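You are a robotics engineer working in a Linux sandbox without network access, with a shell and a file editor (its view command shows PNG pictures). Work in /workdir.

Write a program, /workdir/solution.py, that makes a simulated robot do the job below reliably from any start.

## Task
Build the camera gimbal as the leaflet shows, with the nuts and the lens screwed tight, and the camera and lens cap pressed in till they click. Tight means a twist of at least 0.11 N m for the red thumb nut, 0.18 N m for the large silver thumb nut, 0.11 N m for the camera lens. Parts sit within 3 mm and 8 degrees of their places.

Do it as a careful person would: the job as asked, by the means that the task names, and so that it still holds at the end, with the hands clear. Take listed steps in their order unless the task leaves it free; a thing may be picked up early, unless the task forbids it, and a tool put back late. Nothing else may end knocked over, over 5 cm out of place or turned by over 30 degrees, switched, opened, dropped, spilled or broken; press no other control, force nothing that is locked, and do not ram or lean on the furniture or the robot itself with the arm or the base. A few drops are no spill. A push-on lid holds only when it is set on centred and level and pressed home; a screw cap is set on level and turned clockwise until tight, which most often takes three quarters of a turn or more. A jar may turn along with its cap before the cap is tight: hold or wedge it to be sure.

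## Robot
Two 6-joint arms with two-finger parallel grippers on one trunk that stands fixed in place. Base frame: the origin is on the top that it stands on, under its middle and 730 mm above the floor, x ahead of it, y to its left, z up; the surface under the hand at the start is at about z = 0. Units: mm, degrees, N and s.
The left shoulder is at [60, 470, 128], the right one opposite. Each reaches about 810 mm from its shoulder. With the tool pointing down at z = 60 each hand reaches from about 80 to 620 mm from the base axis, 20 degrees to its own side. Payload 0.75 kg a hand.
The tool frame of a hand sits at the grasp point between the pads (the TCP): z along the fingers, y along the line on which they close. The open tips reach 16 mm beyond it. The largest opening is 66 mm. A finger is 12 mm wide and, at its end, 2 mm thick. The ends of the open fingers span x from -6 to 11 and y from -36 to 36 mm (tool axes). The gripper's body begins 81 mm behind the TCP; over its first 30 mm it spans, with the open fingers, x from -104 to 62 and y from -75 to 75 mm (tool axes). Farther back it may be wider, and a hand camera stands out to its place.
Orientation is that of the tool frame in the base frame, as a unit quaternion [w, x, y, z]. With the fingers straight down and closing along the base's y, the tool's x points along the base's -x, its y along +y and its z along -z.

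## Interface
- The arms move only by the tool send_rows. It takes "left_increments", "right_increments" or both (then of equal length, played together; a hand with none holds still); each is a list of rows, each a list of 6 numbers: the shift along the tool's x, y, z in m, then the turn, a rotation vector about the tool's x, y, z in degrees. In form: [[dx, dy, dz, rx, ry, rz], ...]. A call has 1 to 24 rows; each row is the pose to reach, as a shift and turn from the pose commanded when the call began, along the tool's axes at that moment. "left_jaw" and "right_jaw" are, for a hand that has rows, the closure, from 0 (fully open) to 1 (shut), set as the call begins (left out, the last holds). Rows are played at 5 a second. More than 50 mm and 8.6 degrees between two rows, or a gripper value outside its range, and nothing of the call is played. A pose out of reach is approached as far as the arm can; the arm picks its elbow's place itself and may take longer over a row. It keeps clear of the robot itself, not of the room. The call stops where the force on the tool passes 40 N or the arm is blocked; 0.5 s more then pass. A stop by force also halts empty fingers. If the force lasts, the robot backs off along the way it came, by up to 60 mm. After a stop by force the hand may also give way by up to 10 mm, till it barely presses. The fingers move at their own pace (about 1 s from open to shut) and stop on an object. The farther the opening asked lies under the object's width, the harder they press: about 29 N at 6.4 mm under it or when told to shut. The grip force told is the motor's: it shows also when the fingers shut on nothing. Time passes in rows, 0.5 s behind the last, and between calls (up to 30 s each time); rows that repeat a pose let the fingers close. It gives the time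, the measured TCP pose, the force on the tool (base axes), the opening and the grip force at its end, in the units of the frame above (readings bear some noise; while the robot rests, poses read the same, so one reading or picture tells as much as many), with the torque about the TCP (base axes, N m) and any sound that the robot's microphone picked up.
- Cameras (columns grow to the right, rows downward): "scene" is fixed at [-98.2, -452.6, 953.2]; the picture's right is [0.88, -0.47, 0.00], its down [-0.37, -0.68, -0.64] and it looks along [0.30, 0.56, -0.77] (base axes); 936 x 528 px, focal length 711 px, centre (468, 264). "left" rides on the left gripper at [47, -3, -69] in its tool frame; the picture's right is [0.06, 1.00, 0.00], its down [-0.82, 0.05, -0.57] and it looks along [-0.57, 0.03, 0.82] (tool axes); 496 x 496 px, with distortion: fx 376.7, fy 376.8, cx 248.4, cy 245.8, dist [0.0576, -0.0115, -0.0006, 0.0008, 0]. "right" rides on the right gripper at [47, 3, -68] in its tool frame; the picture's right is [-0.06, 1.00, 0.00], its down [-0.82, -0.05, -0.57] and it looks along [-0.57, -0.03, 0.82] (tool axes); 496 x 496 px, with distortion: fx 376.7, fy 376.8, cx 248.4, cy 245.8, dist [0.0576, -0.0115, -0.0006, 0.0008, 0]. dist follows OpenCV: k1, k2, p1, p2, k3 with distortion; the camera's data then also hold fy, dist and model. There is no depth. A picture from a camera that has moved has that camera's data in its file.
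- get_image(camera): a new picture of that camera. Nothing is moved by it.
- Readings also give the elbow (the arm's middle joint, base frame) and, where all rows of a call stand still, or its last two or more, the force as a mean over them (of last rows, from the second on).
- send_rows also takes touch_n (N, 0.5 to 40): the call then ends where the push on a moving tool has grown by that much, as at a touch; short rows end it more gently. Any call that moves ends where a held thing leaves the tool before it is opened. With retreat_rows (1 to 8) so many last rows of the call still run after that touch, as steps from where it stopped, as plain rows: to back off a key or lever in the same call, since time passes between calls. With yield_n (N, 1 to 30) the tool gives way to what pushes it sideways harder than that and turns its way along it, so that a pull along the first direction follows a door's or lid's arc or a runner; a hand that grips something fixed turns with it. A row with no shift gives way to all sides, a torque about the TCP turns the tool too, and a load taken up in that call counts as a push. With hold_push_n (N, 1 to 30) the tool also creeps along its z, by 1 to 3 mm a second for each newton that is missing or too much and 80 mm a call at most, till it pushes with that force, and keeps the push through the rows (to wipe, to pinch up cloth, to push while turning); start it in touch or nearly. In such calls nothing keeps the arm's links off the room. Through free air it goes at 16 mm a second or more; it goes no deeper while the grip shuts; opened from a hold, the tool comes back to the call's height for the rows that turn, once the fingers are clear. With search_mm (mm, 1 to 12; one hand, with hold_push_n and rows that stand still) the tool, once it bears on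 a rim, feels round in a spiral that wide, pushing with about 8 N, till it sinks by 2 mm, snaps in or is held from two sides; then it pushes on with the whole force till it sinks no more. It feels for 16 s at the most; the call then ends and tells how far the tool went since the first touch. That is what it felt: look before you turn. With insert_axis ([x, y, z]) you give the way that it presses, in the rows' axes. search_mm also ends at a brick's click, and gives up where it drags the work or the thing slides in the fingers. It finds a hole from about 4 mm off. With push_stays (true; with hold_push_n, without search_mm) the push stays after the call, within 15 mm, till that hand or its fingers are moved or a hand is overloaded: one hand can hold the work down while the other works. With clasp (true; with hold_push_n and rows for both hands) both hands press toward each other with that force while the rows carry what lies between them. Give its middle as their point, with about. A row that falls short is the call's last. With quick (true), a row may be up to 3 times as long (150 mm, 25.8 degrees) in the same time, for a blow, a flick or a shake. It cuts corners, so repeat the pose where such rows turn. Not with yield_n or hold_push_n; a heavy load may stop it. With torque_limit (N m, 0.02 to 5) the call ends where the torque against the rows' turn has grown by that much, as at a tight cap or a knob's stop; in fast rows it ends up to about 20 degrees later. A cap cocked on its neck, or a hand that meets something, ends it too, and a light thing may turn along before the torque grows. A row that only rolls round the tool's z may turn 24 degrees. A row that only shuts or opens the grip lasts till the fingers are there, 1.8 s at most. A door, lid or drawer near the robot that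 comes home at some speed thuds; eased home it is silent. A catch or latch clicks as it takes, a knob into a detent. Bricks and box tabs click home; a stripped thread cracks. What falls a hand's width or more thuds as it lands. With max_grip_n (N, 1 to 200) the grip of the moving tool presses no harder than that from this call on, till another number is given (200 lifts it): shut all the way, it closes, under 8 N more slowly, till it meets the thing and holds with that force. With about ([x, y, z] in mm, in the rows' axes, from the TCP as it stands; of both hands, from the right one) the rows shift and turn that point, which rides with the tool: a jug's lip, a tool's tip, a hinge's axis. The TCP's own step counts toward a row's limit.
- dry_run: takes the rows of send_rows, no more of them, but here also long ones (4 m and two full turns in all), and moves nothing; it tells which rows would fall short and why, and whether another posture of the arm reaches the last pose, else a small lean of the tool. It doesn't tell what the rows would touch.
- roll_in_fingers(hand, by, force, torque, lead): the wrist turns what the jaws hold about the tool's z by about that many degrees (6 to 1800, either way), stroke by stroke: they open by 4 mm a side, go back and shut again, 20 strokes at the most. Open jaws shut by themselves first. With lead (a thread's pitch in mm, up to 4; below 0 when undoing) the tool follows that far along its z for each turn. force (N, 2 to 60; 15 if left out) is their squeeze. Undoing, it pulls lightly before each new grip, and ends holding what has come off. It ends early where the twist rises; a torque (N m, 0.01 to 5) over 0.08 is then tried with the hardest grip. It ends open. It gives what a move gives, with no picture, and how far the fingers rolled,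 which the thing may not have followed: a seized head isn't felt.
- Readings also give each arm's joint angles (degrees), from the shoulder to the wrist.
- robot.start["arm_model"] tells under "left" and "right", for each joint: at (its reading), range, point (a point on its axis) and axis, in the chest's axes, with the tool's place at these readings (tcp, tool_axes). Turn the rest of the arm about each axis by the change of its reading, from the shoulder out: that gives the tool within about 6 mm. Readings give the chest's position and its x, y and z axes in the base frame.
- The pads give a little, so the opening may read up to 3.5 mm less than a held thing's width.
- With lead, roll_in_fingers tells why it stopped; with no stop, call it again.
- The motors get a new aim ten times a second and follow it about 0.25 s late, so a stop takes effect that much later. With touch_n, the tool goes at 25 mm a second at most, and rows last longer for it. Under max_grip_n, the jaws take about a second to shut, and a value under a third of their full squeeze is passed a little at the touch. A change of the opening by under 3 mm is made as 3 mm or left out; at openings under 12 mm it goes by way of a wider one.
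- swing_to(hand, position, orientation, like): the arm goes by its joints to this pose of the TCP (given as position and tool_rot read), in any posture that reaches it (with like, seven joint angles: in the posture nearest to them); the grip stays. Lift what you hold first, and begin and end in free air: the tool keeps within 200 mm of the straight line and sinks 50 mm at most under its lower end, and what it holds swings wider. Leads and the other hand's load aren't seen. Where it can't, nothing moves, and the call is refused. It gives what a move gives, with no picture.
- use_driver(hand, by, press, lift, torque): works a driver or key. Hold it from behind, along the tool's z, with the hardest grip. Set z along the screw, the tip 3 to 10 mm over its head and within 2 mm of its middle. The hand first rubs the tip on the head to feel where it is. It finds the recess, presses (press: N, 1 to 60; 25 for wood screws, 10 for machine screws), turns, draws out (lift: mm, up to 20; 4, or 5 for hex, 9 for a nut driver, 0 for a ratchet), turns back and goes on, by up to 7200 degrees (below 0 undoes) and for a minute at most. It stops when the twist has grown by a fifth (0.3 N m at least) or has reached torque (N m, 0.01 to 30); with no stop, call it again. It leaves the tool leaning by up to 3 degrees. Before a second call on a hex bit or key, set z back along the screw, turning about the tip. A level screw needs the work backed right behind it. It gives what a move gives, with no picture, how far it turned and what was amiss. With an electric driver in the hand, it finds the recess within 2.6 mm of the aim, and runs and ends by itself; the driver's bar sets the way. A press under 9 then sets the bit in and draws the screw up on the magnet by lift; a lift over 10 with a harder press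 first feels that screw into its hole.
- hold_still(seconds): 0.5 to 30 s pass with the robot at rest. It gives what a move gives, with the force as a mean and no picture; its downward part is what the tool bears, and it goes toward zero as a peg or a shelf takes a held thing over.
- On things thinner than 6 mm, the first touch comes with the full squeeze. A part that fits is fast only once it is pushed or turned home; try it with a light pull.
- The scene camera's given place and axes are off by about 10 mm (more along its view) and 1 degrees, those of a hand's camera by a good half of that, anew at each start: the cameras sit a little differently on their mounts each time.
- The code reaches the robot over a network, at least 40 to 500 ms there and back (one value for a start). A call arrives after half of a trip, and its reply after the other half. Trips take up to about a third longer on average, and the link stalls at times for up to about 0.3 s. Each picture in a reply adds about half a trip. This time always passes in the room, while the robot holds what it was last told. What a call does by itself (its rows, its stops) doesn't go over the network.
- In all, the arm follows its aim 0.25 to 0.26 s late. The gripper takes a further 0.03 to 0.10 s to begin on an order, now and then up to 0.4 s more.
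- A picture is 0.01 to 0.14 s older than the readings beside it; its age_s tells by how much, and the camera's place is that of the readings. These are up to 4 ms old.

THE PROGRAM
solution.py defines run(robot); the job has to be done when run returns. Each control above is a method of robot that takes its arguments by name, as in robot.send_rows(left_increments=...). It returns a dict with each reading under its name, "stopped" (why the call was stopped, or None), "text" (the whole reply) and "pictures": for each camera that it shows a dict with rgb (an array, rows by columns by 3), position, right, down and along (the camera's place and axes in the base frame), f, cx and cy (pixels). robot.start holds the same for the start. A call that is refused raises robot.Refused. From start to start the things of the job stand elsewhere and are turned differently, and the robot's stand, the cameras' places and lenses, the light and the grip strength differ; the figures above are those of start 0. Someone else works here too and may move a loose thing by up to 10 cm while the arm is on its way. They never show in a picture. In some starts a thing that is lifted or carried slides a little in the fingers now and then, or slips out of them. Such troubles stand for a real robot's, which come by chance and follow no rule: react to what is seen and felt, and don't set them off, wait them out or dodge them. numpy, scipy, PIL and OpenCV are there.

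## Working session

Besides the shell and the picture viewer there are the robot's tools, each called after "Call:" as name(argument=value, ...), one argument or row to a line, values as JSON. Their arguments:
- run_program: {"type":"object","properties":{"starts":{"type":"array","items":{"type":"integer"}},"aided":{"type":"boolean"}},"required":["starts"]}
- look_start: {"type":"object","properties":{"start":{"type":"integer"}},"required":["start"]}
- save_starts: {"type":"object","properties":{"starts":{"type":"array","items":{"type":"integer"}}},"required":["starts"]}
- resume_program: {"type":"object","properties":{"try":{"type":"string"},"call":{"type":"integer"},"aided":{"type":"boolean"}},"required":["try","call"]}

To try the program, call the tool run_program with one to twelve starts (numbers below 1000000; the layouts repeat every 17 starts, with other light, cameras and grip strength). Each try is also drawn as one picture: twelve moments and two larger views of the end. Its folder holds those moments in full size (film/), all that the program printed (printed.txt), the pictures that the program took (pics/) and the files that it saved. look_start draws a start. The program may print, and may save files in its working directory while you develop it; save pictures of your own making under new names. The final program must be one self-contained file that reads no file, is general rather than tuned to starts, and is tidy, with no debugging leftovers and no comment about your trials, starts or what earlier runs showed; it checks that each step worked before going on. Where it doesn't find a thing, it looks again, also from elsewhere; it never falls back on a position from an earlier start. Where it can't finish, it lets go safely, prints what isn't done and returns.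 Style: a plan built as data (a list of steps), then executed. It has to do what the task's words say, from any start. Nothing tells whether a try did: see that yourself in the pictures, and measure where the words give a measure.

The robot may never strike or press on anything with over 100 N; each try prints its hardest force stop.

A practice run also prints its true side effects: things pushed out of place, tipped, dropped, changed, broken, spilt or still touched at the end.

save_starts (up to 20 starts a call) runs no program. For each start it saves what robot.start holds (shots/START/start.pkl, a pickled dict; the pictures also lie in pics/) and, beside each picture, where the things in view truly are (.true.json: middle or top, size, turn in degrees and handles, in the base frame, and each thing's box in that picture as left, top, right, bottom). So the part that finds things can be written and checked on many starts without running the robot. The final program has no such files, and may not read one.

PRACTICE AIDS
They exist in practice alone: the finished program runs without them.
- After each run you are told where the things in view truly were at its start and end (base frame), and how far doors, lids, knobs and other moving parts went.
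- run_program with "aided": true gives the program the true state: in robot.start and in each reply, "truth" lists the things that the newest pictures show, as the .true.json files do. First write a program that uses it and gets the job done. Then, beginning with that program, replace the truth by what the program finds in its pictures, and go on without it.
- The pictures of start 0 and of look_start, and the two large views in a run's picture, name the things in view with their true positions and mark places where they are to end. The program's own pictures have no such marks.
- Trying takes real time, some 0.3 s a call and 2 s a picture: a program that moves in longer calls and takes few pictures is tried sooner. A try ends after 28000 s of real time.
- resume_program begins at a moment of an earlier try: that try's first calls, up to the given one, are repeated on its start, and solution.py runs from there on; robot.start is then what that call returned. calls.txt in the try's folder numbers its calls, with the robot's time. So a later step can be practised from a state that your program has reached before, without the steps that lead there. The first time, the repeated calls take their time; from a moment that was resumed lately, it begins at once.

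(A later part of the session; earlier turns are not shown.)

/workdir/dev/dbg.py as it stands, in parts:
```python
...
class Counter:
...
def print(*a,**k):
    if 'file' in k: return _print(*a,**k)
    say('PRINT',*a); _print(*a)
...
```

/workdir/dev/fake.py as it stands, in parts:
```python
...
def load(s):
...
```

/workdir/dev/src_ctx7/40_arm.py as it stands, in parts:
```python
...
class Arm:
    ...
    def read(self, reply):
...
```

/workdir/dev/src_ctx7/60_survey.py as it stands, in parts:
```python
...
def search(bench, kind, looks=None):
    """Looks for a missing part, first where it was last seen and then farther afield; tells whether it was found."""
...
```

```bash
cd /workdir && grep -h "colour confirm" runs/044_start{18,19,20,21}/log.txt | awk '{$1="";$2="";print}' | sed 's/\[.*//' | awk '{v=$NF;$NF="";if(v>m[$0])m[$0]=v}END{for(k in m)print k,m[k]}'; for s in 32 33; do echo == $s; grep -E "FLIPPED|found|turned|PRINT|search done|way up|colour|picked|> |fit spot|check_way" runs/044_start$s/log.txt | cut -c1-170; done
```

```text
colour confirm pan motor  0.69
colour confirm yoke  0.43
colour confirm red thumb nut  1.03
colour confirm lens cap  0.80
colour confirm lens  0.63
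colour confirm silver thumb nut  0.46
colour confirm white damper  0.42
colour confirm floating plate  0.14
colour confirm camera  0.43
colour confirm blue damper  0.53
== 32
[153 244s]   fit spot q 0.93 n 83 at [321.08  81.42  -0.  ] moved [-0.3   0.57 -0.  ] [ 0. -0. -0.]
[158 253s]  picked red thumb nut by left lean -42 at [321.  81.] tcp [314.17  75.49  45.91] tilt 41.8 q6 56 w 18.9 Fz -1.7 Mz -0.05 part [320.03  82.38  28.07]
[168 268s]   fit spot q 0.34 n 136 at [302.38 270.27   0.  ] moved [ 2.23 -0.69  0.  ] [ 0.  -0.  -0.6]
[168 268s]   fit spot q 0.36 n 135 at [304.3  272.54  -0.  ] moved [ 4.15  1.58 -0.  ] [  0.   -0.  -14.7]
[168 268s] PRINT flip the red thumb nut is not where it was
[178 283s]   found red thumb nut [303. 272.   6.] yaw -0 true [([305.0, 268.0, 10.0], -31.0, 90, [-2.0, 23.0])]
[178 283s]  search done red thumb nut True 5
[182 287s]   fit spot q 0.37 n 84 at [305.59 273.19  -0.  ] moved [ 2.28  0.72 -0.  ] [-0.  0. -0.]
[182 287s]   fit spot q 0.37 n 84 at [305.59 273.2   -0.  ] moved [ 2.27  0.73 -0.  ] [-0.  0. -0.]
[182 287s] PRINT <lambda> the red thumb nut is not where it was
[191 298s]   found red thumb nut [303. 272.   6.] yaw -0 true [([305.0, 268.0, 10.0], -31.0, 90, [-2.0, 23.0])]
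[191 298s]  search done red thumb nut True 4
[195 301s]   fit spot q 0.43 n 84 at [303.35 272.01   0.  ] moved [-0.08 -0.31  0.  ] [-0.  0. -0.]
[195 301s]   fit spot q 0.43 n 84 at [303.35 272.     0.  ] moved [-0.07 -0.32  0.  ] [-0.  0. -0.]
[195 301s] PRINT <lambda> the red thumb nut is not where it was
[204 310s]   found red thumb nut [303. 272.   6.] yaw -0 true [([305.0, 268.0, 10.0], -31.0, 90, [-2.0, 23.0])]
[204 310s]  search done red thumb nut True 4
[208 314s]   fit spot q 0.29 n 84 at [305.64 273.62  -0.  ] moved [ 2.32  1.52 -0.  ] [ 0. -0.  0.]
[208 314s]   fit spot q 0.27 n 84 at [305.19 273.79  -0.  ] moved [ 1.87  1.68 -0.  ] [0. 0. 0.]
[208 314s] PRINT <lambda> the red thumb nut is not where it was
[212 317s]   fit spot q 0.89 n 83 at [401.  119.8  -0. ] moved [ 0.65  0.17 -0.  ] [-0. -0. -0.]
[212 317s]   way up? red thumb nut [([402.0, 116.0, 6.0], 58.0, 0, [0.0, 12.0])]
[212 317s]   fit check_way_up q 0.89 n 83 at [401.  119.8  -0. ] moved [ 0. -0. -0.] [-0. -0. -0.]
[212 317s]   colour check_way_up red thumb nut 0.63 [ 1.16 -0.04 -1.49]
[212 317s]   fit check_way_up q 0.41 n 134 at [401.75 119.13   0.  ] moved [ 0.76 -0.68  0.  ] [-0. -0.  0.]
[212 317s]   colour check_way_up red thumb nut/2 0.78 [ 1.21 -0.04 -1.52]
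[219 330s]  picked red thumb nut by left lean 0 at [401. 120.] tcp [401.02 120.31  48.3 ] tilt 0.5 q6 3 w 18.6 Fz -2.2 Mz 0.0 part [401.03 120.44  29.13]
[231 344s]   fit spot q 0.90 n 83 at [394.24 115.51  -0.  ] moved [-0.4   0.86 -0.  ] [-0. -0. -0.]
[231 344s]   way up? red thumb nut [([395.0, 112.0, 6.0], 58.0, 0, [0.0, 12.0])]
[231 344s]   fit check_way_up q 0.90 n 83 at [394.24 115.51  -0.  ] moved [ 0. -0. -0.] [-0. -0. -0.]
[231 344s]   colour check_way_up red thumb nut 0.68 [ 1.17 -0.05 -1.54]
[231 344s]   fit check_way_up q 0.45 n 133 at [394.86 114.86  -0.  ] moved [ 0.63 -0.65 -0.  ] [-0. -0.  0.]
[231 344s]   colour check_way_up red thumb nut/2 0.82 [ 1.21 -0.05 -1.57]
[237 349s]   found red thumb nut [394. 115.   6.] yaw -0 true [([395.0, 112.0, 6.0], 58.0, 0, [0.0, 12.0])]
[237 349s]  search done red thumb nut True 4
[245 355s]   found red thumb nut/2 [302. 276.   6.] yaw 0 true [([305.0, 268.0, 10.0], -31.0, 90, [-2.0, 23.0])]
[245 355s]  search done red thumb nut True 8
[251 364s]   fit spot q 0.93 n 96 at [257.11  52.57   0.  ] moved [ 0.92 -0.38  0.  ] [ 0.  0. -0.]
[257 375s]  picked lens cap by right lean -42 at [257.  53.] tcp [260.59  43.15  49.  ] tilt 41.7 q6 87 w 42.6 Fz -2.9 Mz -0.09 part [256.88  51.24  30.42]
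[270 397s]   fit spot q 0.25 n 184 at [260.1   24.45   0.  ] moved [-5.05 -6.07  0.  ] [ 0.  -0.   7.9]
[270 397s]   fit spot q 0.25 n 184 at [250.43  15.82  -0.  ] moved [-14.72 -14.7   -0.  ] [ 0.  -0.  14.1]
[270 397s] PRINT flip the lens cap is not where it was
[281 414s]   found lens cap [270.  41.   5.] yaw 0 true []
[281 414s]  search done lens cap True 6
[285 418s]   fit spot q 0.92 n 96 at [269.57  40.26   0.  ] moved [-0.32 -0.43  0.  ] [-0. -0.  0.]
[285 418s]   way up? lens cap []
[285 418s]   fit check_way_up q 0.92 n 96 at [269.6   40.54   0.  ] moved [0.04 0.28 0.  ] [-0. -0.  0.]
[285 418s]   colour check_way_up lens cap 0.68 [ 0.84 -0.34 -0.56]
[285 418s]   fit check_way_up q 0.50 n 177 at [269.6   40.55   0.  ] moved [0.04 0.29 0.  ] [-0. -0.  0.]
[285 418s]   colour check_way_up lens cap/2 0.68 [ 0.84 -0.34 -0.56]
[289 425s]  picked lens cap by left lean 0 at [270.  40.] tcp [269.26  41.43  47.  ] tilt 0.8 q6 3 w 42.6 Fz -2.5 Mz 0.02 part [269.31  41.35  27.91]
[301 440s]   fit spot q 0.90 n 96 at [264.33  44.38   0.  ] moved [-0.2   0.93  0.  ] [-0. -0.  0.]
[301 440s]   way up? lens cap []
[301 440s]   fit check_way_up q 0.90 n 96 at [264.34  44.39   0.  ] moved [0.01 0.01 0.  ] [-0. -0.  0.]
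[301 440s]   colour check_way_up lens cap 0.70 [ 0.84 -0.36 -0.65]
[301 440s]   fit check_way_up q 0.48 n 177 at [264.34  44.39   0.  ] moved [0.01 0.01 0.  ] [-0. -0.  0.]
[301 440s]   colour check_way_up lens cap/2 0.70 [ 0.84 -0.36 -0.65]
[307 446s]   found lens cap [265.  44.   5.] yaw 0 true []
[307 446s]  search done lens cap True 4
[311 451s]   fit spot q 0.90 n 96 at [264.56  43.02  -0.  ] moved [-0.1  -1.06 -0.  ] [0. 0. 0.]
[311 451s]   way up? lens cap []
[311 451s]   fit check_way_up q 0.90 n 96 at [264.55  43.01  -0.  ] moved [-0.01 -0.01 -0.  ] [0. 0. 0.]
[311 451s]   colour check_way_up lens cap 0.70 [ 0.84 -0.33 -0.57]
[311 451s]   fit check_way_up q 0.50 n 177 at [264.55  43.01  -0.  ] moved [-0.01 -0.01 -0.  ] [0. 0. 0.]
[311 451s]   colour check_way_up lens cap/2 0.70 [ 0.84 -0.33 -0.57]
[317 461s]  picked lens cap by left lean 0 at [265.  43.] tcp [265.25  43.29  47.98] tilt 0.3 q6 3 w 42.6 Fz -3.2 Mz 0.0 part [264.77  44.36  28.33]
[328 475s]   fit spot q 0.91 n 96 at [261.51  43.46  -0.  ] moved [-0.18  0.16 -0.  ] [ 0.  0. -0.]
[328 475s]   way up? lens cap []
[328 475s]   fit check_way_up q 0.92 n 96 at [261.19  43.64   0.  ] moved [-0.32  0.19  0.  ] [ 0. -0. -0.]
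[328 475s]   colour check_way_up lens cap 0.68 [ 0.84 -0.35 -0.54]
[328 475s]   fit check_way_up q 0.50 n 177 at [261.21  43.63   0.  ] moved [-0.29  0.17  0.  ] [ 0. -0. -0.]
[328 475s]   colour check_way_up lens cap/2 0.68 [ 0.84 -0.35 -0.54]
[334 481s]   found lens cap [261.  45.   5.] yaw 0 true []
[334 481s]  search done lens cap True 4
== 33
[118 217s]   > send_rows {} ['stopped in row 7 (left hand): the force on the tool passed its limit at 41 N (the readings are from after the stop); the commanded pose is n
[158 285s]   fit spot q 0.79 n 85 at [356.84 -63.85  -0.  ] moved [ 1.95  2.51 -0.  ] [ 0. -0.  0.]
[165 299s]  picked silver thumb nut by right lean 0 at [357. -64.] tcp [357.96 -64.    46.73] tilt 0.7 q6 3 w 25.0 Fz -2.8 Mz 0.01 part [357.11 -64.88  28.31]
[174 314s]   fit spot q 0.76 n 85 at [215.16   2.26   0.  ] moved [-0.1  -0.27  0.  ] [0. 0. 0.]
[179 325s]   fit spot q 0.79 n 84 at [215.33   1.14  -0.  ] moved [ 0.16 -1.11 -0.  ] [-0.  0.  0.]
[183 333s]  picked silver thumb nut by right lean -42 at [215.   1.] tcp [220.54  -7.52  48.05] tilt 41.8 q6 77 w 25.0 Fz -3.3 Mz -0.08 part [214.28  -0.64  30.65]
[194 357s]   fit spot q 0.29 n 135 at [ 235.08 -330.6    -0.  ] moved [-3.87 -9.38 -0.  ] [0.  0.  5.3]
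[194 357s]   fit spot q 0.30 n 136 at [ 234.98 -330.6    -0.  ] moved [-3.97 -9.39 -0.  ] [0. 0. 3.]
[194 357s] PRINT flip the silver thumb nut is not where it was
[204 374s]   found silver thumb nut/1 [ 235. -328.   13.] yaw -54 true []
[204 374s]  search done silver thumb nut True 5
[208 379s]   fit spot q 0.47 n 131 at [ 234.56 -329.27   -0.  ] moved [ 0.05 -1.2  -0.  ] [-0.  -0.  -0.7]
[208 379s]   fit spot q 0.47 n 131 at [ 234.56 -329.27   -0.  ] moved [ 0.05 -1.2  -0.  ] [-0.  -0.  -0.7]
[208 379s]   way up? silver thumb nut/1 [([233.0, -332.0, 13.0], -144.0, 90, [-5.0, 31.0])]
[208 379s]   fit check_way_up q 0.47 n 131 at [ 234.56 -329.27   -0.  ] moved [-0.  0. -0.] [-0. -0. -0.]
[208 379s]   colour check_way_up silver thumb nut/1 0.28 [ 0.25  0.13 -0.44]
[208 379s]   fit check_way_up q 0.17 n 97 at [ 234.63 -329.46    0.  ] moved [ 0.07 -0.19  0.  ] [0.  0.  0.1]
[208 379s]   colour check_way_up silver thumb nut/1 0.30 [ 0.25  0.14 -0.46]
[216 396s]  picked silver thumb nut by right lean 0 at [ 235. -329.] tcp [ 236.72 -333.45   55.42] tilt 0.3 q6 96 w 24.3 Fz -3.3 Mz -0.01 part [ 234.57 -330.58   30.2 ]
[225 410s]   fit spot q 0.51 n 132 at [214.86  -8.59  -0.  ] moved [ 0.16  0.29 -0.  ] [ 0.   0.  -0.1]
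[225 410s]   way up? silver thumb nut/1 []
[225 410s]   fit check_way_up q 0.51 n 132 at [214.86  -8.59  -0.  ] moved [ 0.  0. -0.] [0. 0. 0.]
[225 410s]   colour check_way_up silver thumb nut/1 0.47 [ 0.24  0.11 -0.69]
[225 410s]   fit check_way_up q 0.18 n 99 at [214.96  -8.79   0.  ] moved [ 0.1  -0.19  0.  ] [ 0.   0.  -0.4]
[225 410s]   colour check_way_up silver thumb nut/1 0.58 [ 0.21  0.09 -0.77]
[229 414s]   fit spot q 0.63 n 97 at [214.21  -8.05  -0.  ] moved [-0.65  0.55 -0.  ] [ 0.   0.  -0.4]
[229 414s]   way up? silver thumb nut/1 [([211.0, -12.0, 13.0], -130.0, 90, [-6.0, 31.0])]
[229 414s]   fit check_way_up q 0.63 n 97 at [214.21  -8.05  -0.  ] moved [-0.  0. -0.] [0. 0. 0.]
[229 414s]   colour check_way_up silver thumb nut/1 0.10 [ 0.26  0.15 -0.11]
[229 414s]   fit check_way_up q 0.22 n 132 at [214.24  -8.03  -0.  ] moved [ 0.03  0.02 -0.  ] [ 0.   0.  -0.3]
[229 414s]   colour check_way_up silver thumb nut/1 0.10 [ 0.26  0.15 -0.11]
[237 430s]  picked silver thumb nut by right lean -42 at [214.  -8.] tcp [219.94 -17.47  50.27] tilt 42.2 q6 72 w 24.3 Fz -3.3 Mz -0.06 part [211.61 -10.55  28.58]
[247 448s]   fit spot q 0.78 n 93 at [214.74 -19.64   0.  ] moved [-0.55  0.49  0.  ] [0. 0. 0.]
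[247 448s]   way up? silver thumb nut [([214.0, -24.0, 7.0], 96.0, 0, [0.0, 13.0])]
[247 448s]   fit check_way_up q 0.78 n 93 at [214.74 -19.64   0.  ] moved [-0. -0.  0.] [0. 0. 0.]
[247 448s]   colour check_way_up silver thumb nut 0.17 [ 0.28  0.15 -0.19]
[247 448s]   fit check_way_up q 0.39 n 132 at [214.56 -19.32   0.  ] moved [-0.18  0.32  0.  ] [-0. -0.  0.]
[247 448s]   colour check_way_up silver thumb nut/2 0.37 [ 0.21  0.11 -0.48]
[254 463s]   fit spot q 0.70 n 84 at [220.07 -21.14   0.  ] moved [ 5.32 -1.5   0.  ] [-0. -0. -0.]
[254 463s]   way up? silver thumb nut []
[254 463s]   fit check_way_up q 0.70 n 84 at [220.07 -21.14   0.  ] moved [ 0. -0.  0.] [-0. -0. -0.]
[254 463s]   colour check_way_up silver thumb nut 0.23 [ 0.26  0.13 -0.37]
[254 463s]   fit check_way_up q 0.15 n 135 at [220.45 -21.87   0.  ] moved [ 0.38 -0.73  0.  ] [-0. -0. -0.]
[254 463s]   colour check_way_up silver thumb nut/2 0.24 [ 0.26  0.13 -0.39]
[267 488s]  picked silver thumb nut by left lean 0 at [220. -21.] tcp [219.08 -24.91  52.45] tilt 0.3 q6 2 w 24.3 Fz -3.1 Mz 0.0 part [218.03 -21.27  27.05]
[280 508s]   fit spot q 0.74 n 86 at [214.06 -14.43   0.  ] moved [0.06 0.44 0.  ] [-0.  0. -0.]
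[280 508s]   way up? silver thumb nut []
[280 508s]   fit check_way_up q 0.74 n 86 at [214.06 -14.42   0.  ] moved [-0.  0.  0.] [-0.  0. -0.]
[280 508s]   colour check_way_up silver thumb nut 0.25 [ 0.26  0.13 -0.4 ]
[280 508s]   fit check_way_up q 0.22 n 136 at [213.87 -14.16  -0.  ] moved [-0.19  0.26 -0.  ] [-0.  0. -0.]
[280 508s]   colour check_way_up silver thumb nut/2 0.30 [ 0.25  0.12 -0.46]
[289 526s]   found silver thumb nut [212. -15.   7.] yaw 0 true []
[289 526s]  search done silver thumb nut True 7
[296 542s]   fit spot q 0.70 n 86 at [214.46 -14.62   0.  ] moved [ 2.83 -0.08  0.  ] [-0. -0.  0.]
[296 542s]   way up? silver thumb nut []
[296 542s]   fit check_way_up q 0.70 n 86 at [214.46 -14.62   0.  ] moved [ 0. -0.  0.] [-0. -0.  0.]
[296 542s]   colour check_way_up silver thumb nut 0.26 [ 0.26  0.13 -0.42]
[296 542s]   fit check_way_up q 0.17 n 136 at [214.83 -15.42   0.  ] moved [ 0.38 -0.79  0.  ] [-0.  0. -0.]
[296 542s]   colour check_way_up silver thumb nut/2 0.28 [ 0.26  0.13 -0.44]
[309 567s]  picked silver thumb nut by left lean 0 at [214. -15.] tcp [214.16 -17.46  50.07] tilt 0.3 q6 2 w 24.3 Fz -3.0 Mz 0.03 part [213.48 -15.15  27.23]
[322 586s]   fit spot q 0.74 n 85 at [215.9  -17.49   0.  ] moved [-0.2  -0.09  0.  ] [-0.  0.  0.]
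[322 586s]   way up? silver thumb nut []
[322 586s]   fit check_way_up q 0.74 n 85 at [215.9  -17.48   0.  ] moved [-0.    0.01  0.  ] [-0.  0.  0.]
[322 586s]   colour check_way_up silver thumb nut 0.18 [ 0.26  0.13 -0.29]
[322 586s]   fit check_way_up q 0.20 n 137 at [216.24 -18.15   0.  ] moved [ 0.34 -0.66  0.  ] [-0. -0.  0.]
[322 586s]   colour check_way_up silver thumb nut/2 0.19 [ 0.26  0.13 -0.32]
[331 605s]   found silver thumb nut [213. -17.   7.] yaw -0 true []
[331 605s]  search done silver thumb nut True 7
[335 611s]   fit spot q 0.61 n 178 at [ 218.43 -110.65    0.  ] moved [0.68 3.07 0.  ] [ 0. -0.  0.]
[339 619s]  picked lens by right lean 0 at [ 218. -111.] tcp [ 218.61 -110.98   55.58] tilt 1.0 q6 3 w 36.2 Fz -2.9 Mz 0.0 part [ 218.32 -110.91   27.6 ]
[349 633s]   fit spot q 0.55 n 174 at [ 143.56 -188.46    0.  ] moved [ 0.04 -1.06  0.  ] [ 0.  0. -0.]
[356 654s]   fit spot q 0.71 n 172 at [ 147.03 -189.32    0.  ] moved [ 3.46 -0.86  0.  ] [ 0. -0. -0.]
[361 664s]  picked lens by left lean -42 at [ 147. -189.] tcp [ 151.93 -182.11   54.36] tilt 41.7 q6 -111 w 36.5 Fz -3.1 Mz 0.06 part [ 146.66 -188.99   27.35]
[370 691s]   fit spot q 0.34 n 178 at [399.88 375.15   0.  ] moved [-8.39 -3.89  0.  ] [-0.   0.  -0.7]
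[370 691s]   fit spot q 0.34 n 178 at [397.05 373.58  -0.  ] moved [-11.21  -5.46  -0.  ] [ 0.  -0.   0.3]
[378 702s]  FLIPPED 1 lens [400. 375.  18.] []
[383 715s]   fit spot q 0.15 n 182 at [403.5  386.07   0.  ] moved [ 3.62 10.92  0.  ] [ 0.  -0.   3.1]
[383 715s]   fit spot q 0.51 n 182 at [412.01 393.68  -0.  ] moved [12.13 18.54 -0.  ] [-0.   0.  -2.2]
[383 715s] PRINT flip the lens has been moved
[392 726s]   fit spot q 0.42 n 182 at [411.57 393.84  -0.  ] moved [-0.44  0.15 -0.  ] [-0.   0.  -0.2]
[392 726s]   fit spot q 0.42 n 182 at [411.58 393.79  -0.  ] moved [-0.42  0.1  -0.  ] [-0.  0.  0.]
[398 739s]  picked lens by left lean -42 at [412. 394.] tcp [400.13 388.62  53.91] tilt 41.7 q6 71 w 36.2 Fz -3.2 Mz -0.08 part [409.19 395.5   27.65]
[407 755s]   fit spot q 0.53 n 182 at [445.51 439.64  -0.  ] moved [ 0.78  1.47 -0.  ] [0. 0. 0.]
[411 761s]   fit spot q 0.40 n 176 at [444.79 432.75   0.  ] moved [-0.72 -6.89  0.  ] [ 0. -0. -0.]
[411 761s]   fit spot q 0.40 n 176 at [444.79 432.75   0.  ] moved [-0.72 -6.89  0.  ] [ 0. -0. -0.]
[416 771s]  picked lens by left lean 0 at [445. 433.] tcp [444.34 432.85  54.19] tilt 0.6 q6 0 w 35.8 Fz -3.4 Mz 0.0 part [442.96 432.9   27.23]
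[428 789s]   fit spot q 0.37 n 174 at [443.64 438.65  -0.  ] moved [-0.07  0.02 -0.  ] [-0. -0.  0.]
[428 789s]   fit spot q 0.37 n 174 at [443.64 438.65  -0.  ] moved [-0.07  0.02 -0.  ] [-0. -0.  0.]
[434 794s]   found lens/2 [443. 438.  15.] yaw -0 true []
[434 794s]  search done lens True 4
[438 806s]   fit spot q 0.53 n 176 at [443.25 443.41   0.  ] moved [0.51 5.36 0.  ] [ 0. -0.  0.]
[438 806s]   way up? lens/2 []
[438 806s]   fit check_way_up q 0.53 n 176 at [443.24 443.42   0.  ] moved [-0.01  0.01  0.  ] [ 0. -0.  0.]
[438 806s]   colour check_way_up lens/2 0.19 [ 0.29  0.14 -1.33]
[438 806s]   fit check_way_up q 0.43 n 176 at [443.28 443.37   0.  ] moved [ 0.03 -0.04  0.  ] [ 0. -0.  0.]
[438 806s]   colour check_way_up lens 0.29 [ 0.29  0.14 -1.33]
[445 820s]  picked lens by left lean -42 at [443. 443.] tcp [441.3  433.48  50.92] tilt 41.5 q6 56 w 36.5 Fz -1.9 Mz -0.09 part [441.99 443.    25.61]
[454 841s]   fit spot q 0.31 n 178 at [399.   373.23  -0.  ] moved [-9.   -4.95 -0.  ] [ 0. -0.  3.]
[454 841s]   fit spot q 0.29 n 178 at [396.98 369.29   0.  ] moved [-11.01  -8.89   0.  ] [-0.   0.   3.7]
[454 841s]   way up? lens/1 []
[454 841s]   fit check_way_up q 0.31 n 178 at [398.68 372.84   0.  ] moved [-0.31 -0.39  0.  ] [0.  0.  0.1]
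[454 841s]   colour check_way_up lens/1 0.91 [ 0.11  0.03 -1.8 ]
[454 841s]   fit check_way_up q 0.31 n 178 at [398.64 372.83   0.  ] moved [-0.35 -0.4   0.  ] [0.  0.  0.3]
[454 841s]   colour check_way_up lens/1 0.91 [ 0.11  0.03 -1.8 ]
[459 850s]   fit spot q 0.17 n 182 at [396.21 377.05  -0.  ] moved [-2.78  3.81 -0.  ] [-0.   0.  -1.4]
[459 850s]   fit spot q 0.52 n 182 at [411.42 390.09  -0.  ] moved [12.42 16.86 -0.  ] [-0.   0.  -1.7]
[459 850s]   way up? lens/1 []
[459 850s]   fit check_way_up q 0.53 n 182 at [411.43 390.12  -0.  ] moved [ 0.02  0.03 -0.  ] [ 0.  -0.  -0.2]
[459 850s]   colour check_way_up lens/1 0.32 [ 0.25  0.09 -1.17]
[459 850s]   fit check_way_up q 0.42 n 184 at [410.65 389.86   0.  ] moved [-0.77 -0.23  0.  ] [-0.   0.   1.8]
[459 850s]   colour check_way_up lens/1 0.32 [ 0.25  0.09 -1.17]
[459 850s] PRINT <lambda> the lens has been moved
[468 861s]   fit spot q 0.53 n 182 at [411.18 391.29  -0.  ] moved [-0.23  1.2  -0.  ] [ 0.  -0.   1.4]
[468 861s]   way up? lens/1 []
[468 861s]   fit check_way_up q 0.52 n 182 at [411.11 391.41  -0.  ] moved [-0.08  0.12 -0.  ] [ 0.  -0.   0.4]
[468 861s]   colour check_way_up lens/1 0.40 [ 0.28  0.08 -1.16]
[468 861s]   fit check_way_up q 0.40 n 182 at [411.65 391.64  -0.  ] moved [ 0.47  0.35 -0.  ] [-0.   0.  -0.6]
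[468 861s]   colour check_way_up lens/1 0.40 [ 0.28  0.08 -1.16]
[473 872s]  picked lens by left lean -42 at [411. 391.] tcp [402.64 383.89  56.36] tilt 41.8 q6 68 w 36.2 Fz -3.6 Mz -0.08 part [410.48 391.3   29.5 ]
[484 891s]   fit spot q 0.52 n 182 at [429.31 436.61  -0.  ] moved [-2.4  -0.09 -0.  ] [ 0. -0.  0.]
[484 891s]   way up? lens []
[484 891s]   fit check_way_up q 0.51 n 182 at [429.26 436.59  -0.  ] moved [-0.05 -0.02 -0.  ] [ 0. -0.  0.]
[484 891s]   colour check_way_up lens 0.71 [ 0.17  0.03 -1.52]
[484 891s]   fit check_way_up q 0.39 n 182 at [429.52 436.79  -0.  ] moved [ 0.21  0.18 -0.  ] [-0. -0.  0.]
[484 891s]   colour check_way_up lens/2 0.59 [ 0.17  0.03 -1.52]
[488 898s]   fit spot q 0.52 n 176 at [429.05 431.2    0.  ] moved [-0.26 -5.41  0.  ] [-0. -0.  0.]
[488 898s]   way up? lens []
[488 898s]   fit check_way_up q 0.52 n 176 at [429.05 431.25   0.  ] moved [0.   0.05 0.  ] [-0. -0.  0.]
[488 898s]   colour check_way_up lens 0.63 [ 0.22  0.27 -1.73]
[488 898s]   fit check_way_up q 0.39 n 178 at [430.29 431.04   0.  ] moved [ 1.25 -0.16  0.  ] [-0. -0. -0.]
[488 898s]   colour check_way_up lens/2 0.81 [ 0.22  0.27 -1.73]
[492 906s]  picked lens by left lean 0 at [429. 431.] tcp [429.67 430.57  54.8 ] tilt 0.2 q6 16 w 36.2 Fz -2.3 Mz -0.02 part [427.86 431.18  28.14]
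[505 926s]   fit spot q 0.55 n 176 at [431.89 424.4    0.  ] moved [-0.05 -0.06  0.  ] [-0. -0. -0.]
[505 926s]   way up? lens []
[505 926s]   fit check_way_up q 0.55 n 176 at [431.89 424.4    0.  ] moved [0. 0. 0.] [-0. -0. -0.]
[505 926s]   colour check_way_up lens 0.77 [ 0.23  0.31 -1.62]
[505 926s]   fit check_way_up q 0.42 n 178 at [433.02 424.35   0.  ] moved [ 1.13 -0.04  0.  ] [-0.  0. -0.]
[505 926s]   colour check_way_up lens/2 1.00 [ 0.23  0.31 -1.62]
[511 931s]   found lens [432. 424.  15.] yaw -0 true []
[511 931s]  search done lens True 4
```

```bash
cd /workdir && python3 - <<'E'
import cv2,numpy as np
ims=[]
for n in (447,497,548,564,581,614):
    im=cv2.imread(f'runs/044_start21/fits/{n:04d}.jpg'); c=im[250:650,300:700]; cv2.putText(c,str(n),(5,20),0,.7,(0,255,255),2); ims.append(c)
cv2.imwrite('view/a.png',np.vstack([np.hstack(ims[:3]),np.hstack(ims[3:])]))
E
grep -h " calib" runs/044_start{21,33}/log.txt | cut -c1-330; sed -n 1,25p runs/044_start33/log.txt | grep -v calib | cut -c1-260
```

```text
[114 159s]  calib [ 0.95  0.34 -0.5  -2.87  1.56 -0.34  3.96  0.55 -0.69 -3.2   0.61 -5.53  0.31  0.52  0.61 -0.37  0.02] [ 0.76  0.12  0.16 -2.5  -1.88  0.83 -3.96 -0.55  0.35  0.87 -4.12  2.57 -0.26  0.04  0.42  0.01  0.  ]
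[152 247s]  calib [ 0.93  0.26 -0.46 -2.9   1.53 -0.35  3.91  0.27 -0.62 -3.21  0.6  -5.54  0.32  0.53  0.61 -0.28 -0.02] [ 0.76  0.03  0.22 -2.51 -1.89  0.88 -3.91 -0.27  0.33  0.88 -4.16  2.57 -0.26  0.07  0.42 -0.05 -0.03] [-0.   -0.1   0.02  0.07]
[114 180s]  calib [-0.61 -0.21  0.21  1.87 -1.47 -0.8  -1.38 -0.6   0.    6.6   3.02 -3.17  0.01  0.52 -0.34  0.01  0.13] [-0.    0.47 -0.2  -0.17  0.32 -3.7   1.38  0.6   0.32  3.03  1.48 -0.59 -0.01  0.12  0.08  0.12 -0.33]
[152 274s]  calib [ -0.29  -4.27   3.34   1.74  -1.9   -1.11  -1.45  -3.64 -23.23   7.06   3.26  -2.86  -0.34   0.38  -0.35  -0.19  -1.77] [-0.25  0.14 -0.01 -0.12  0.18 -3.78  1.45  3.64  0.84  2.96  1.45 -0.64  0.05  0.13  0.07  0.15 -0.04] [ 2.4  -0.67  2.63 -4.26]
[0 0s] STEP find the parts
[118 217s]   > send_rows {} ['stopped in row 7 (left hand): the force on the tool passed its limit at 41 N (the readings are from after the stop); the commanded pose is now the measured one']
[125 230s]   feel_down True 7 tcp [234.78 344.48  33.08] tilt 1.8 q6 2 w 5.4 Fz 5.81 Mz 0.01
[134 243s]   feel_down True 3 tcp [383.01 329.69  15.93] tilt 0.7 q6 0 w 5.4 Fz 12.44 Mz -0.03
[142 257s]   feel_down True 3 tcp [244.19  44.06  16.44] tilt 0.7 q6 1 w 5.4 Fz 9.9 Mz -0.01
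[151 272s]   feel_down True 4 tcp [228.23 154.34  16.32] tilt 1.3 q6 1 w 5.4 Fz 9.77 Mz -0.03
[152 274s]  parts [('mounting plate', 341, 43), ('silver thumb nut', 355, -66), ('red thumb nut', 361, 150), ('lens', 218, -114), ('pan motor', 319, -217), ('red thumb nut', 264, 187), ('blue damper', 207, 87), ('blue damper', 279, -69), ('white damper', 183, 
[152 274s] CHECKPOINT find the parts cpu 56
[158 285s]   fit spot q 0.79 n 85 at [356.84 -63.85  -0.  ] moved [ 1.95  2.51 -0.  ] [ 0. -0.  0.]
[163 296s]   settle 4 [ 0.03  0.09 -0.48]
[165 299s]  picked silver thumb nut by right lean 0 at [357. -64.] tcp [357.96 -64.    46.73] tilt 0.7 q6 3 w 25.0 Fz -2.8 Mz 0.01 part [357.11 -64.88  28.31]
[171 311s]   feel_down True 2 tcp [215.71   3.45  18.81] tilt 0.7 q6 1 w 25.0 Fz 9.58 Mz 0.01 part [215.27   2.52   0.38]
[174 314s]   fit spot q 0.76 n 85 at [215.16   2.26   0.  ] moved [-0.1  -0.27  0.  ] [0. 0. 0.]
[174 314s]  put down
[179 325s]   fit spot q 0.79 n 84 at [215.33   1.14  -0.  ] moved [ 0.16 -1.11 -0.  ] [-0.  0.  0.]
[181 330s]   settle 1 [ 0.18 -0.08 -0.3 ]
[183 333s]  picked silver thumb nut by right lean -42 at [215.   1.] tcp [220.54  -7.52  48.05] tilt 41.8 q6 77 w 25.0 Fz -3.3 Mz -0.08 part [214.28  -0.64  30.65]
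[191 353s]   feel_down True 3 tcp [ 244.47 -329.85   23.48] tilt 42.5 q6 -142 w 25.0 Fz 7.29 Mz -0.02 part [ 238.95 -321.22   -0.48]
[194 357s]   fit spot q 0.29 n 135 at [ 235.08 -330.6    -0.  ] moved [-3.87 -9.38 -0.  ] [0.  0.  5.3]
[194 357s]   fit spot q 0.30 n 136 at [ 234.98 -330.6    -0.  ] moved [-3.97 -9.39 -0.  ] [0. 0. 3.]
[194 357s] PRINT flip the silver thumb nut is not where it was
[204 374s]   found silver thumb nut/1 [ 235. -328.   13.] yaw -54 true []
[204 374s]  search done silver thumb nut True 5
```

View /workdir/view/a.png

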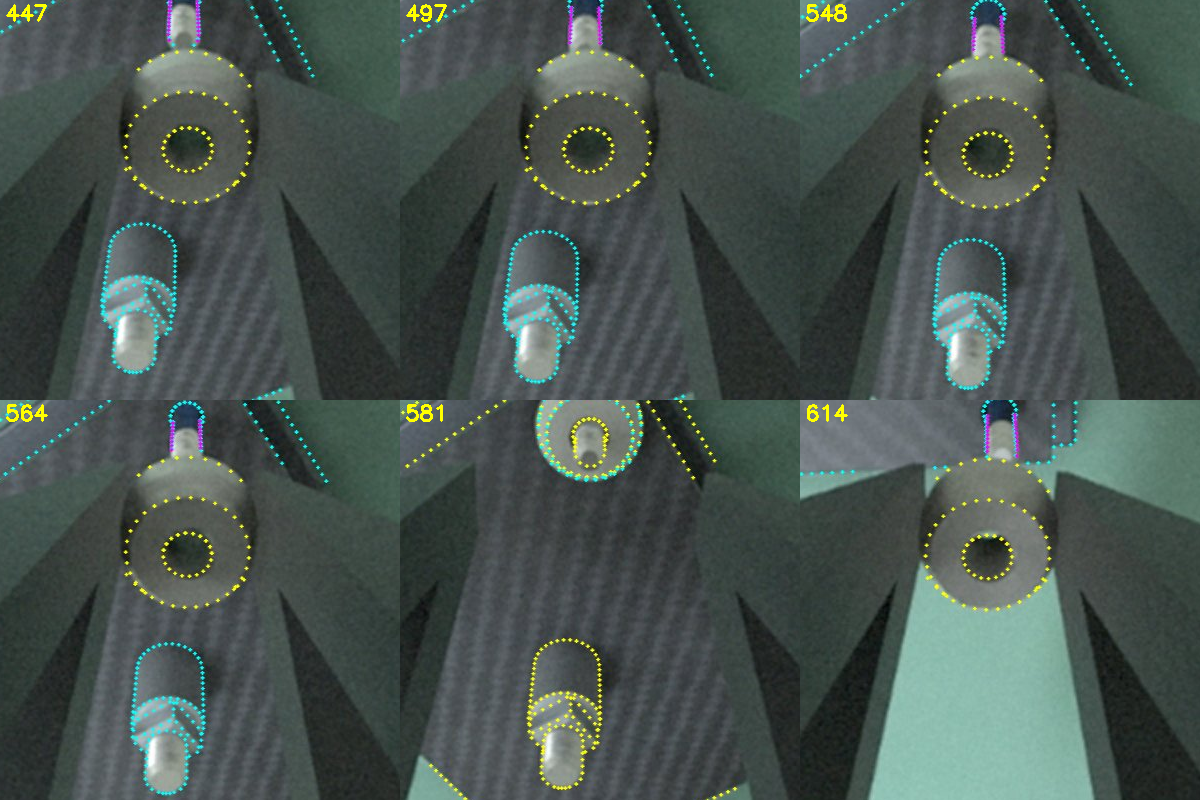

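```bash
cd /workdir && cat > dev/stats.py <<'E'
import sys,glob,re,collections,numpy as np
for d in sorted(sum([glob.glob(f'runs/{a}*') for a in sys.argv[1:]],[])):
    L=open(d+'/log.txt').read().split('\n'); S=[];step='';tr=collections.OrderedDict();w=collections.Counter()
    for l in L:
        if 'STEP' in l: step=l.split('STEP ')[1]
        m=re.search(r'settle (\d+) \[(.*)\]',l)
        if m: S.append((int(m[1]),np.hypot(*map(float,m[2].split()[:2]))))
        if 'fit check_hold' in l: tr[step]=tr.get(step,0)+1
        if 'wiggle' in l: w[step]+=1
    S=np.array(S)
    if len(S): print(d[5:],'settle n %d mean tries %.1f >=8: %d miss>0.7: %d'%(len(S),S[:,0].mean(),(S[:,0]>=8).sum(),(S[:,1]>.7).sum()),'| looks/wiggles',' '.join('%s%s:%d/%d'%(k[11:14],k[-1] if k[-1].isdigit() else '',v,w[k]) for k,v in tr.items() if v>1 or w[k]>1))
E
python3 dev/stats.py 044 042; cat > dev/t.py <<'E'
import pickle,numpy as np
np.set_printoptions(suppress=True,precision=2,linewidth=220)
L=pickle.load(open('runs/044_start21/sends.pkl','rb'))
for l in L:
    if 498<=l[0]<=510: print(l[0],'q',l[3],'aim-q',l[2]-l[3])
E
python3 dev/t.py
```

```text
042_start1 settle n 131 mean tries 2.2 >=8: 3 miss>0.7: 9 | looks/wiggles whi1:1/2 whi2:1/2
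042_start10 settle n 72 mean tries 2.3 >=8: 2 miss>0.7: 7 | looks/wiggles flo:2/0
042_start11 settle n 14 mean tries 3.3 >=8: 2 miss>0.7: 2 | looks/wiggles blu4:4/2
042_start12 settle n 75 mean tries 3.2 >=8: 7 miss>0.7: 9 | looks/wiggles blu1:1/2 yok:1/2
042_start2 settle n 43 mean tries 3.9 >=8: 6 miss>0.7: 8 | looks/wiggles blu2:1/2 blu4:4/7 flo:3/2 whi1:9/17 whi3:1/2 whi4:6/4
042_start3 settle n 7 mean tries 4.9 >=8: 1 miss>0.7: 0 | looks/wiggles blu2:2/3
042_start4 settle n 6 mean tries 7.3 >=8: 4 miss>0.7: 4 | looks/wiggles blu1:5/0
042_start5 settle n 16 mean tries 3.7 >=8: 0 miss>0.7: 3 | looks/wiggles 
042_start6 settle n 13 mean tries 4.3 >=8: 2 miss>0.7: 6 | looks/wiggles blu3:2/3 blu4:3/1
042_start7 settle n 6 mean tries 3.2 >=8: 1 miss>0.7: 1 | looks/wiggles 
042_start8 settle n 13 mean tries 2.2 >=8: 0 miss>0.7: 2 | looks/wiggles blu1:10/6
042_start9 settle n 127 mean tries 2.5 >=8: 8 miss>0.7: 10 | looks/wiggles red2:2/1
044_start18 settle n 127 mean tries 2.7 >=8: 8 miss>0.7: 16 | looks/wiggles 
044_start19 settle n 126 mean tries 3.4 >=8: 16 miss>0.7: 19 | looks/wiggles blu3:1/2 blu4:1/2 whi1:1/2 whi2:1/2 whi3:1/2 red1:2/2
044_start20 settle n 125 mean tries 3.3 >=8: 8 miss>0.7: 21 | looks/wiggles 
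044_start21 settle n 135 mean tries 2.7 >=8: 7 miss>0.7: 15 | looks/wiggles flo:2/2 whi1:1/2 whi2:6/11 whi3:1/2 red1:1/2
044_start32 settle n 5 mean tries 2.6 >=8: 0 miss>0.7: 1 | looks/wiggles 
044_start33 settle n 13 mean tries 3.8 >=8: 2 miss>0.7: 3 | looks/wiggles 
498 q [-17.39  -7.66 130.71   3.41  55.33  -1.68] aim-q [-0.2   0.04  0.26  0.11 -0.53  0.02]
499 q [-17.54  -7.52 130.79   3.42  55.12  -1.85] aim-q [ 0.03 -0.76 -0.07 -0.01 -0.32  0.17]
500 q [-17.44  -7.58 131.24   3.33  55.18  -1.6 ] aim-q [-0.1  -0.72 -0.7   0.09 -0.06 -0.25]
501 q [-17.31  -7.61 130.7    3.27  55.26  -1.42] aim-q [-0.13 -0.75 -0.18  0.06 -0.08 -0.18]
502 q [-17.34  -7.57 131.05   3.25  54.99  -1.21] aim-q [-0.07 -0.81 -0.31  0.01 -0.19 -0.21]
503 q [-17.42  -7.64 130.92   3.25  55.19  -1.27] aim-q [ 0.01 -0.71 -0.29  0.01 -0.2   0.06]
504 q [-17.39  -7.65 130.82   3.22  55.42  -1.22] aim-q [-0.03 -0.62 -0.32  0.03 -0.23 -0.05]
505 q [-17.44  -7.56 130.82   3.35  54.76  -1.36] aim-q [ 0.05 -0.71 -0.11 -0.13  0.04  0.14]
506 q [-17.27  -7.57 131.2    3.23  54.94  -1.26] aim-q [-0.17 -0.78 -0.45  0.12 -0.19 -0.1 ]
507 q [-17.36  -7.65 130.84   3.26  55.15  -0.88] aim-q [-0.04 -0.7  -0.19 -0.03 -0.21 -0.38]
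508 q [-17.37  -7.46 130.83   3.31  55.46  -1.5 ] aim-q [-0.05 -0.82 -0.29 -0.05 -0.3  -0.05]
509 q [-17.26  -6.89 130.91   3.19  55.48  -1.23] aim-q [-0.11  0.41 -0.38  0.13 -0.02 -0.28]
510 q [-17.23  -6.82 130.84   3.16  55.6   -1.18] aim-q [-0.03  0.41 -0.23  0.02 -0.12 -0.05]
```

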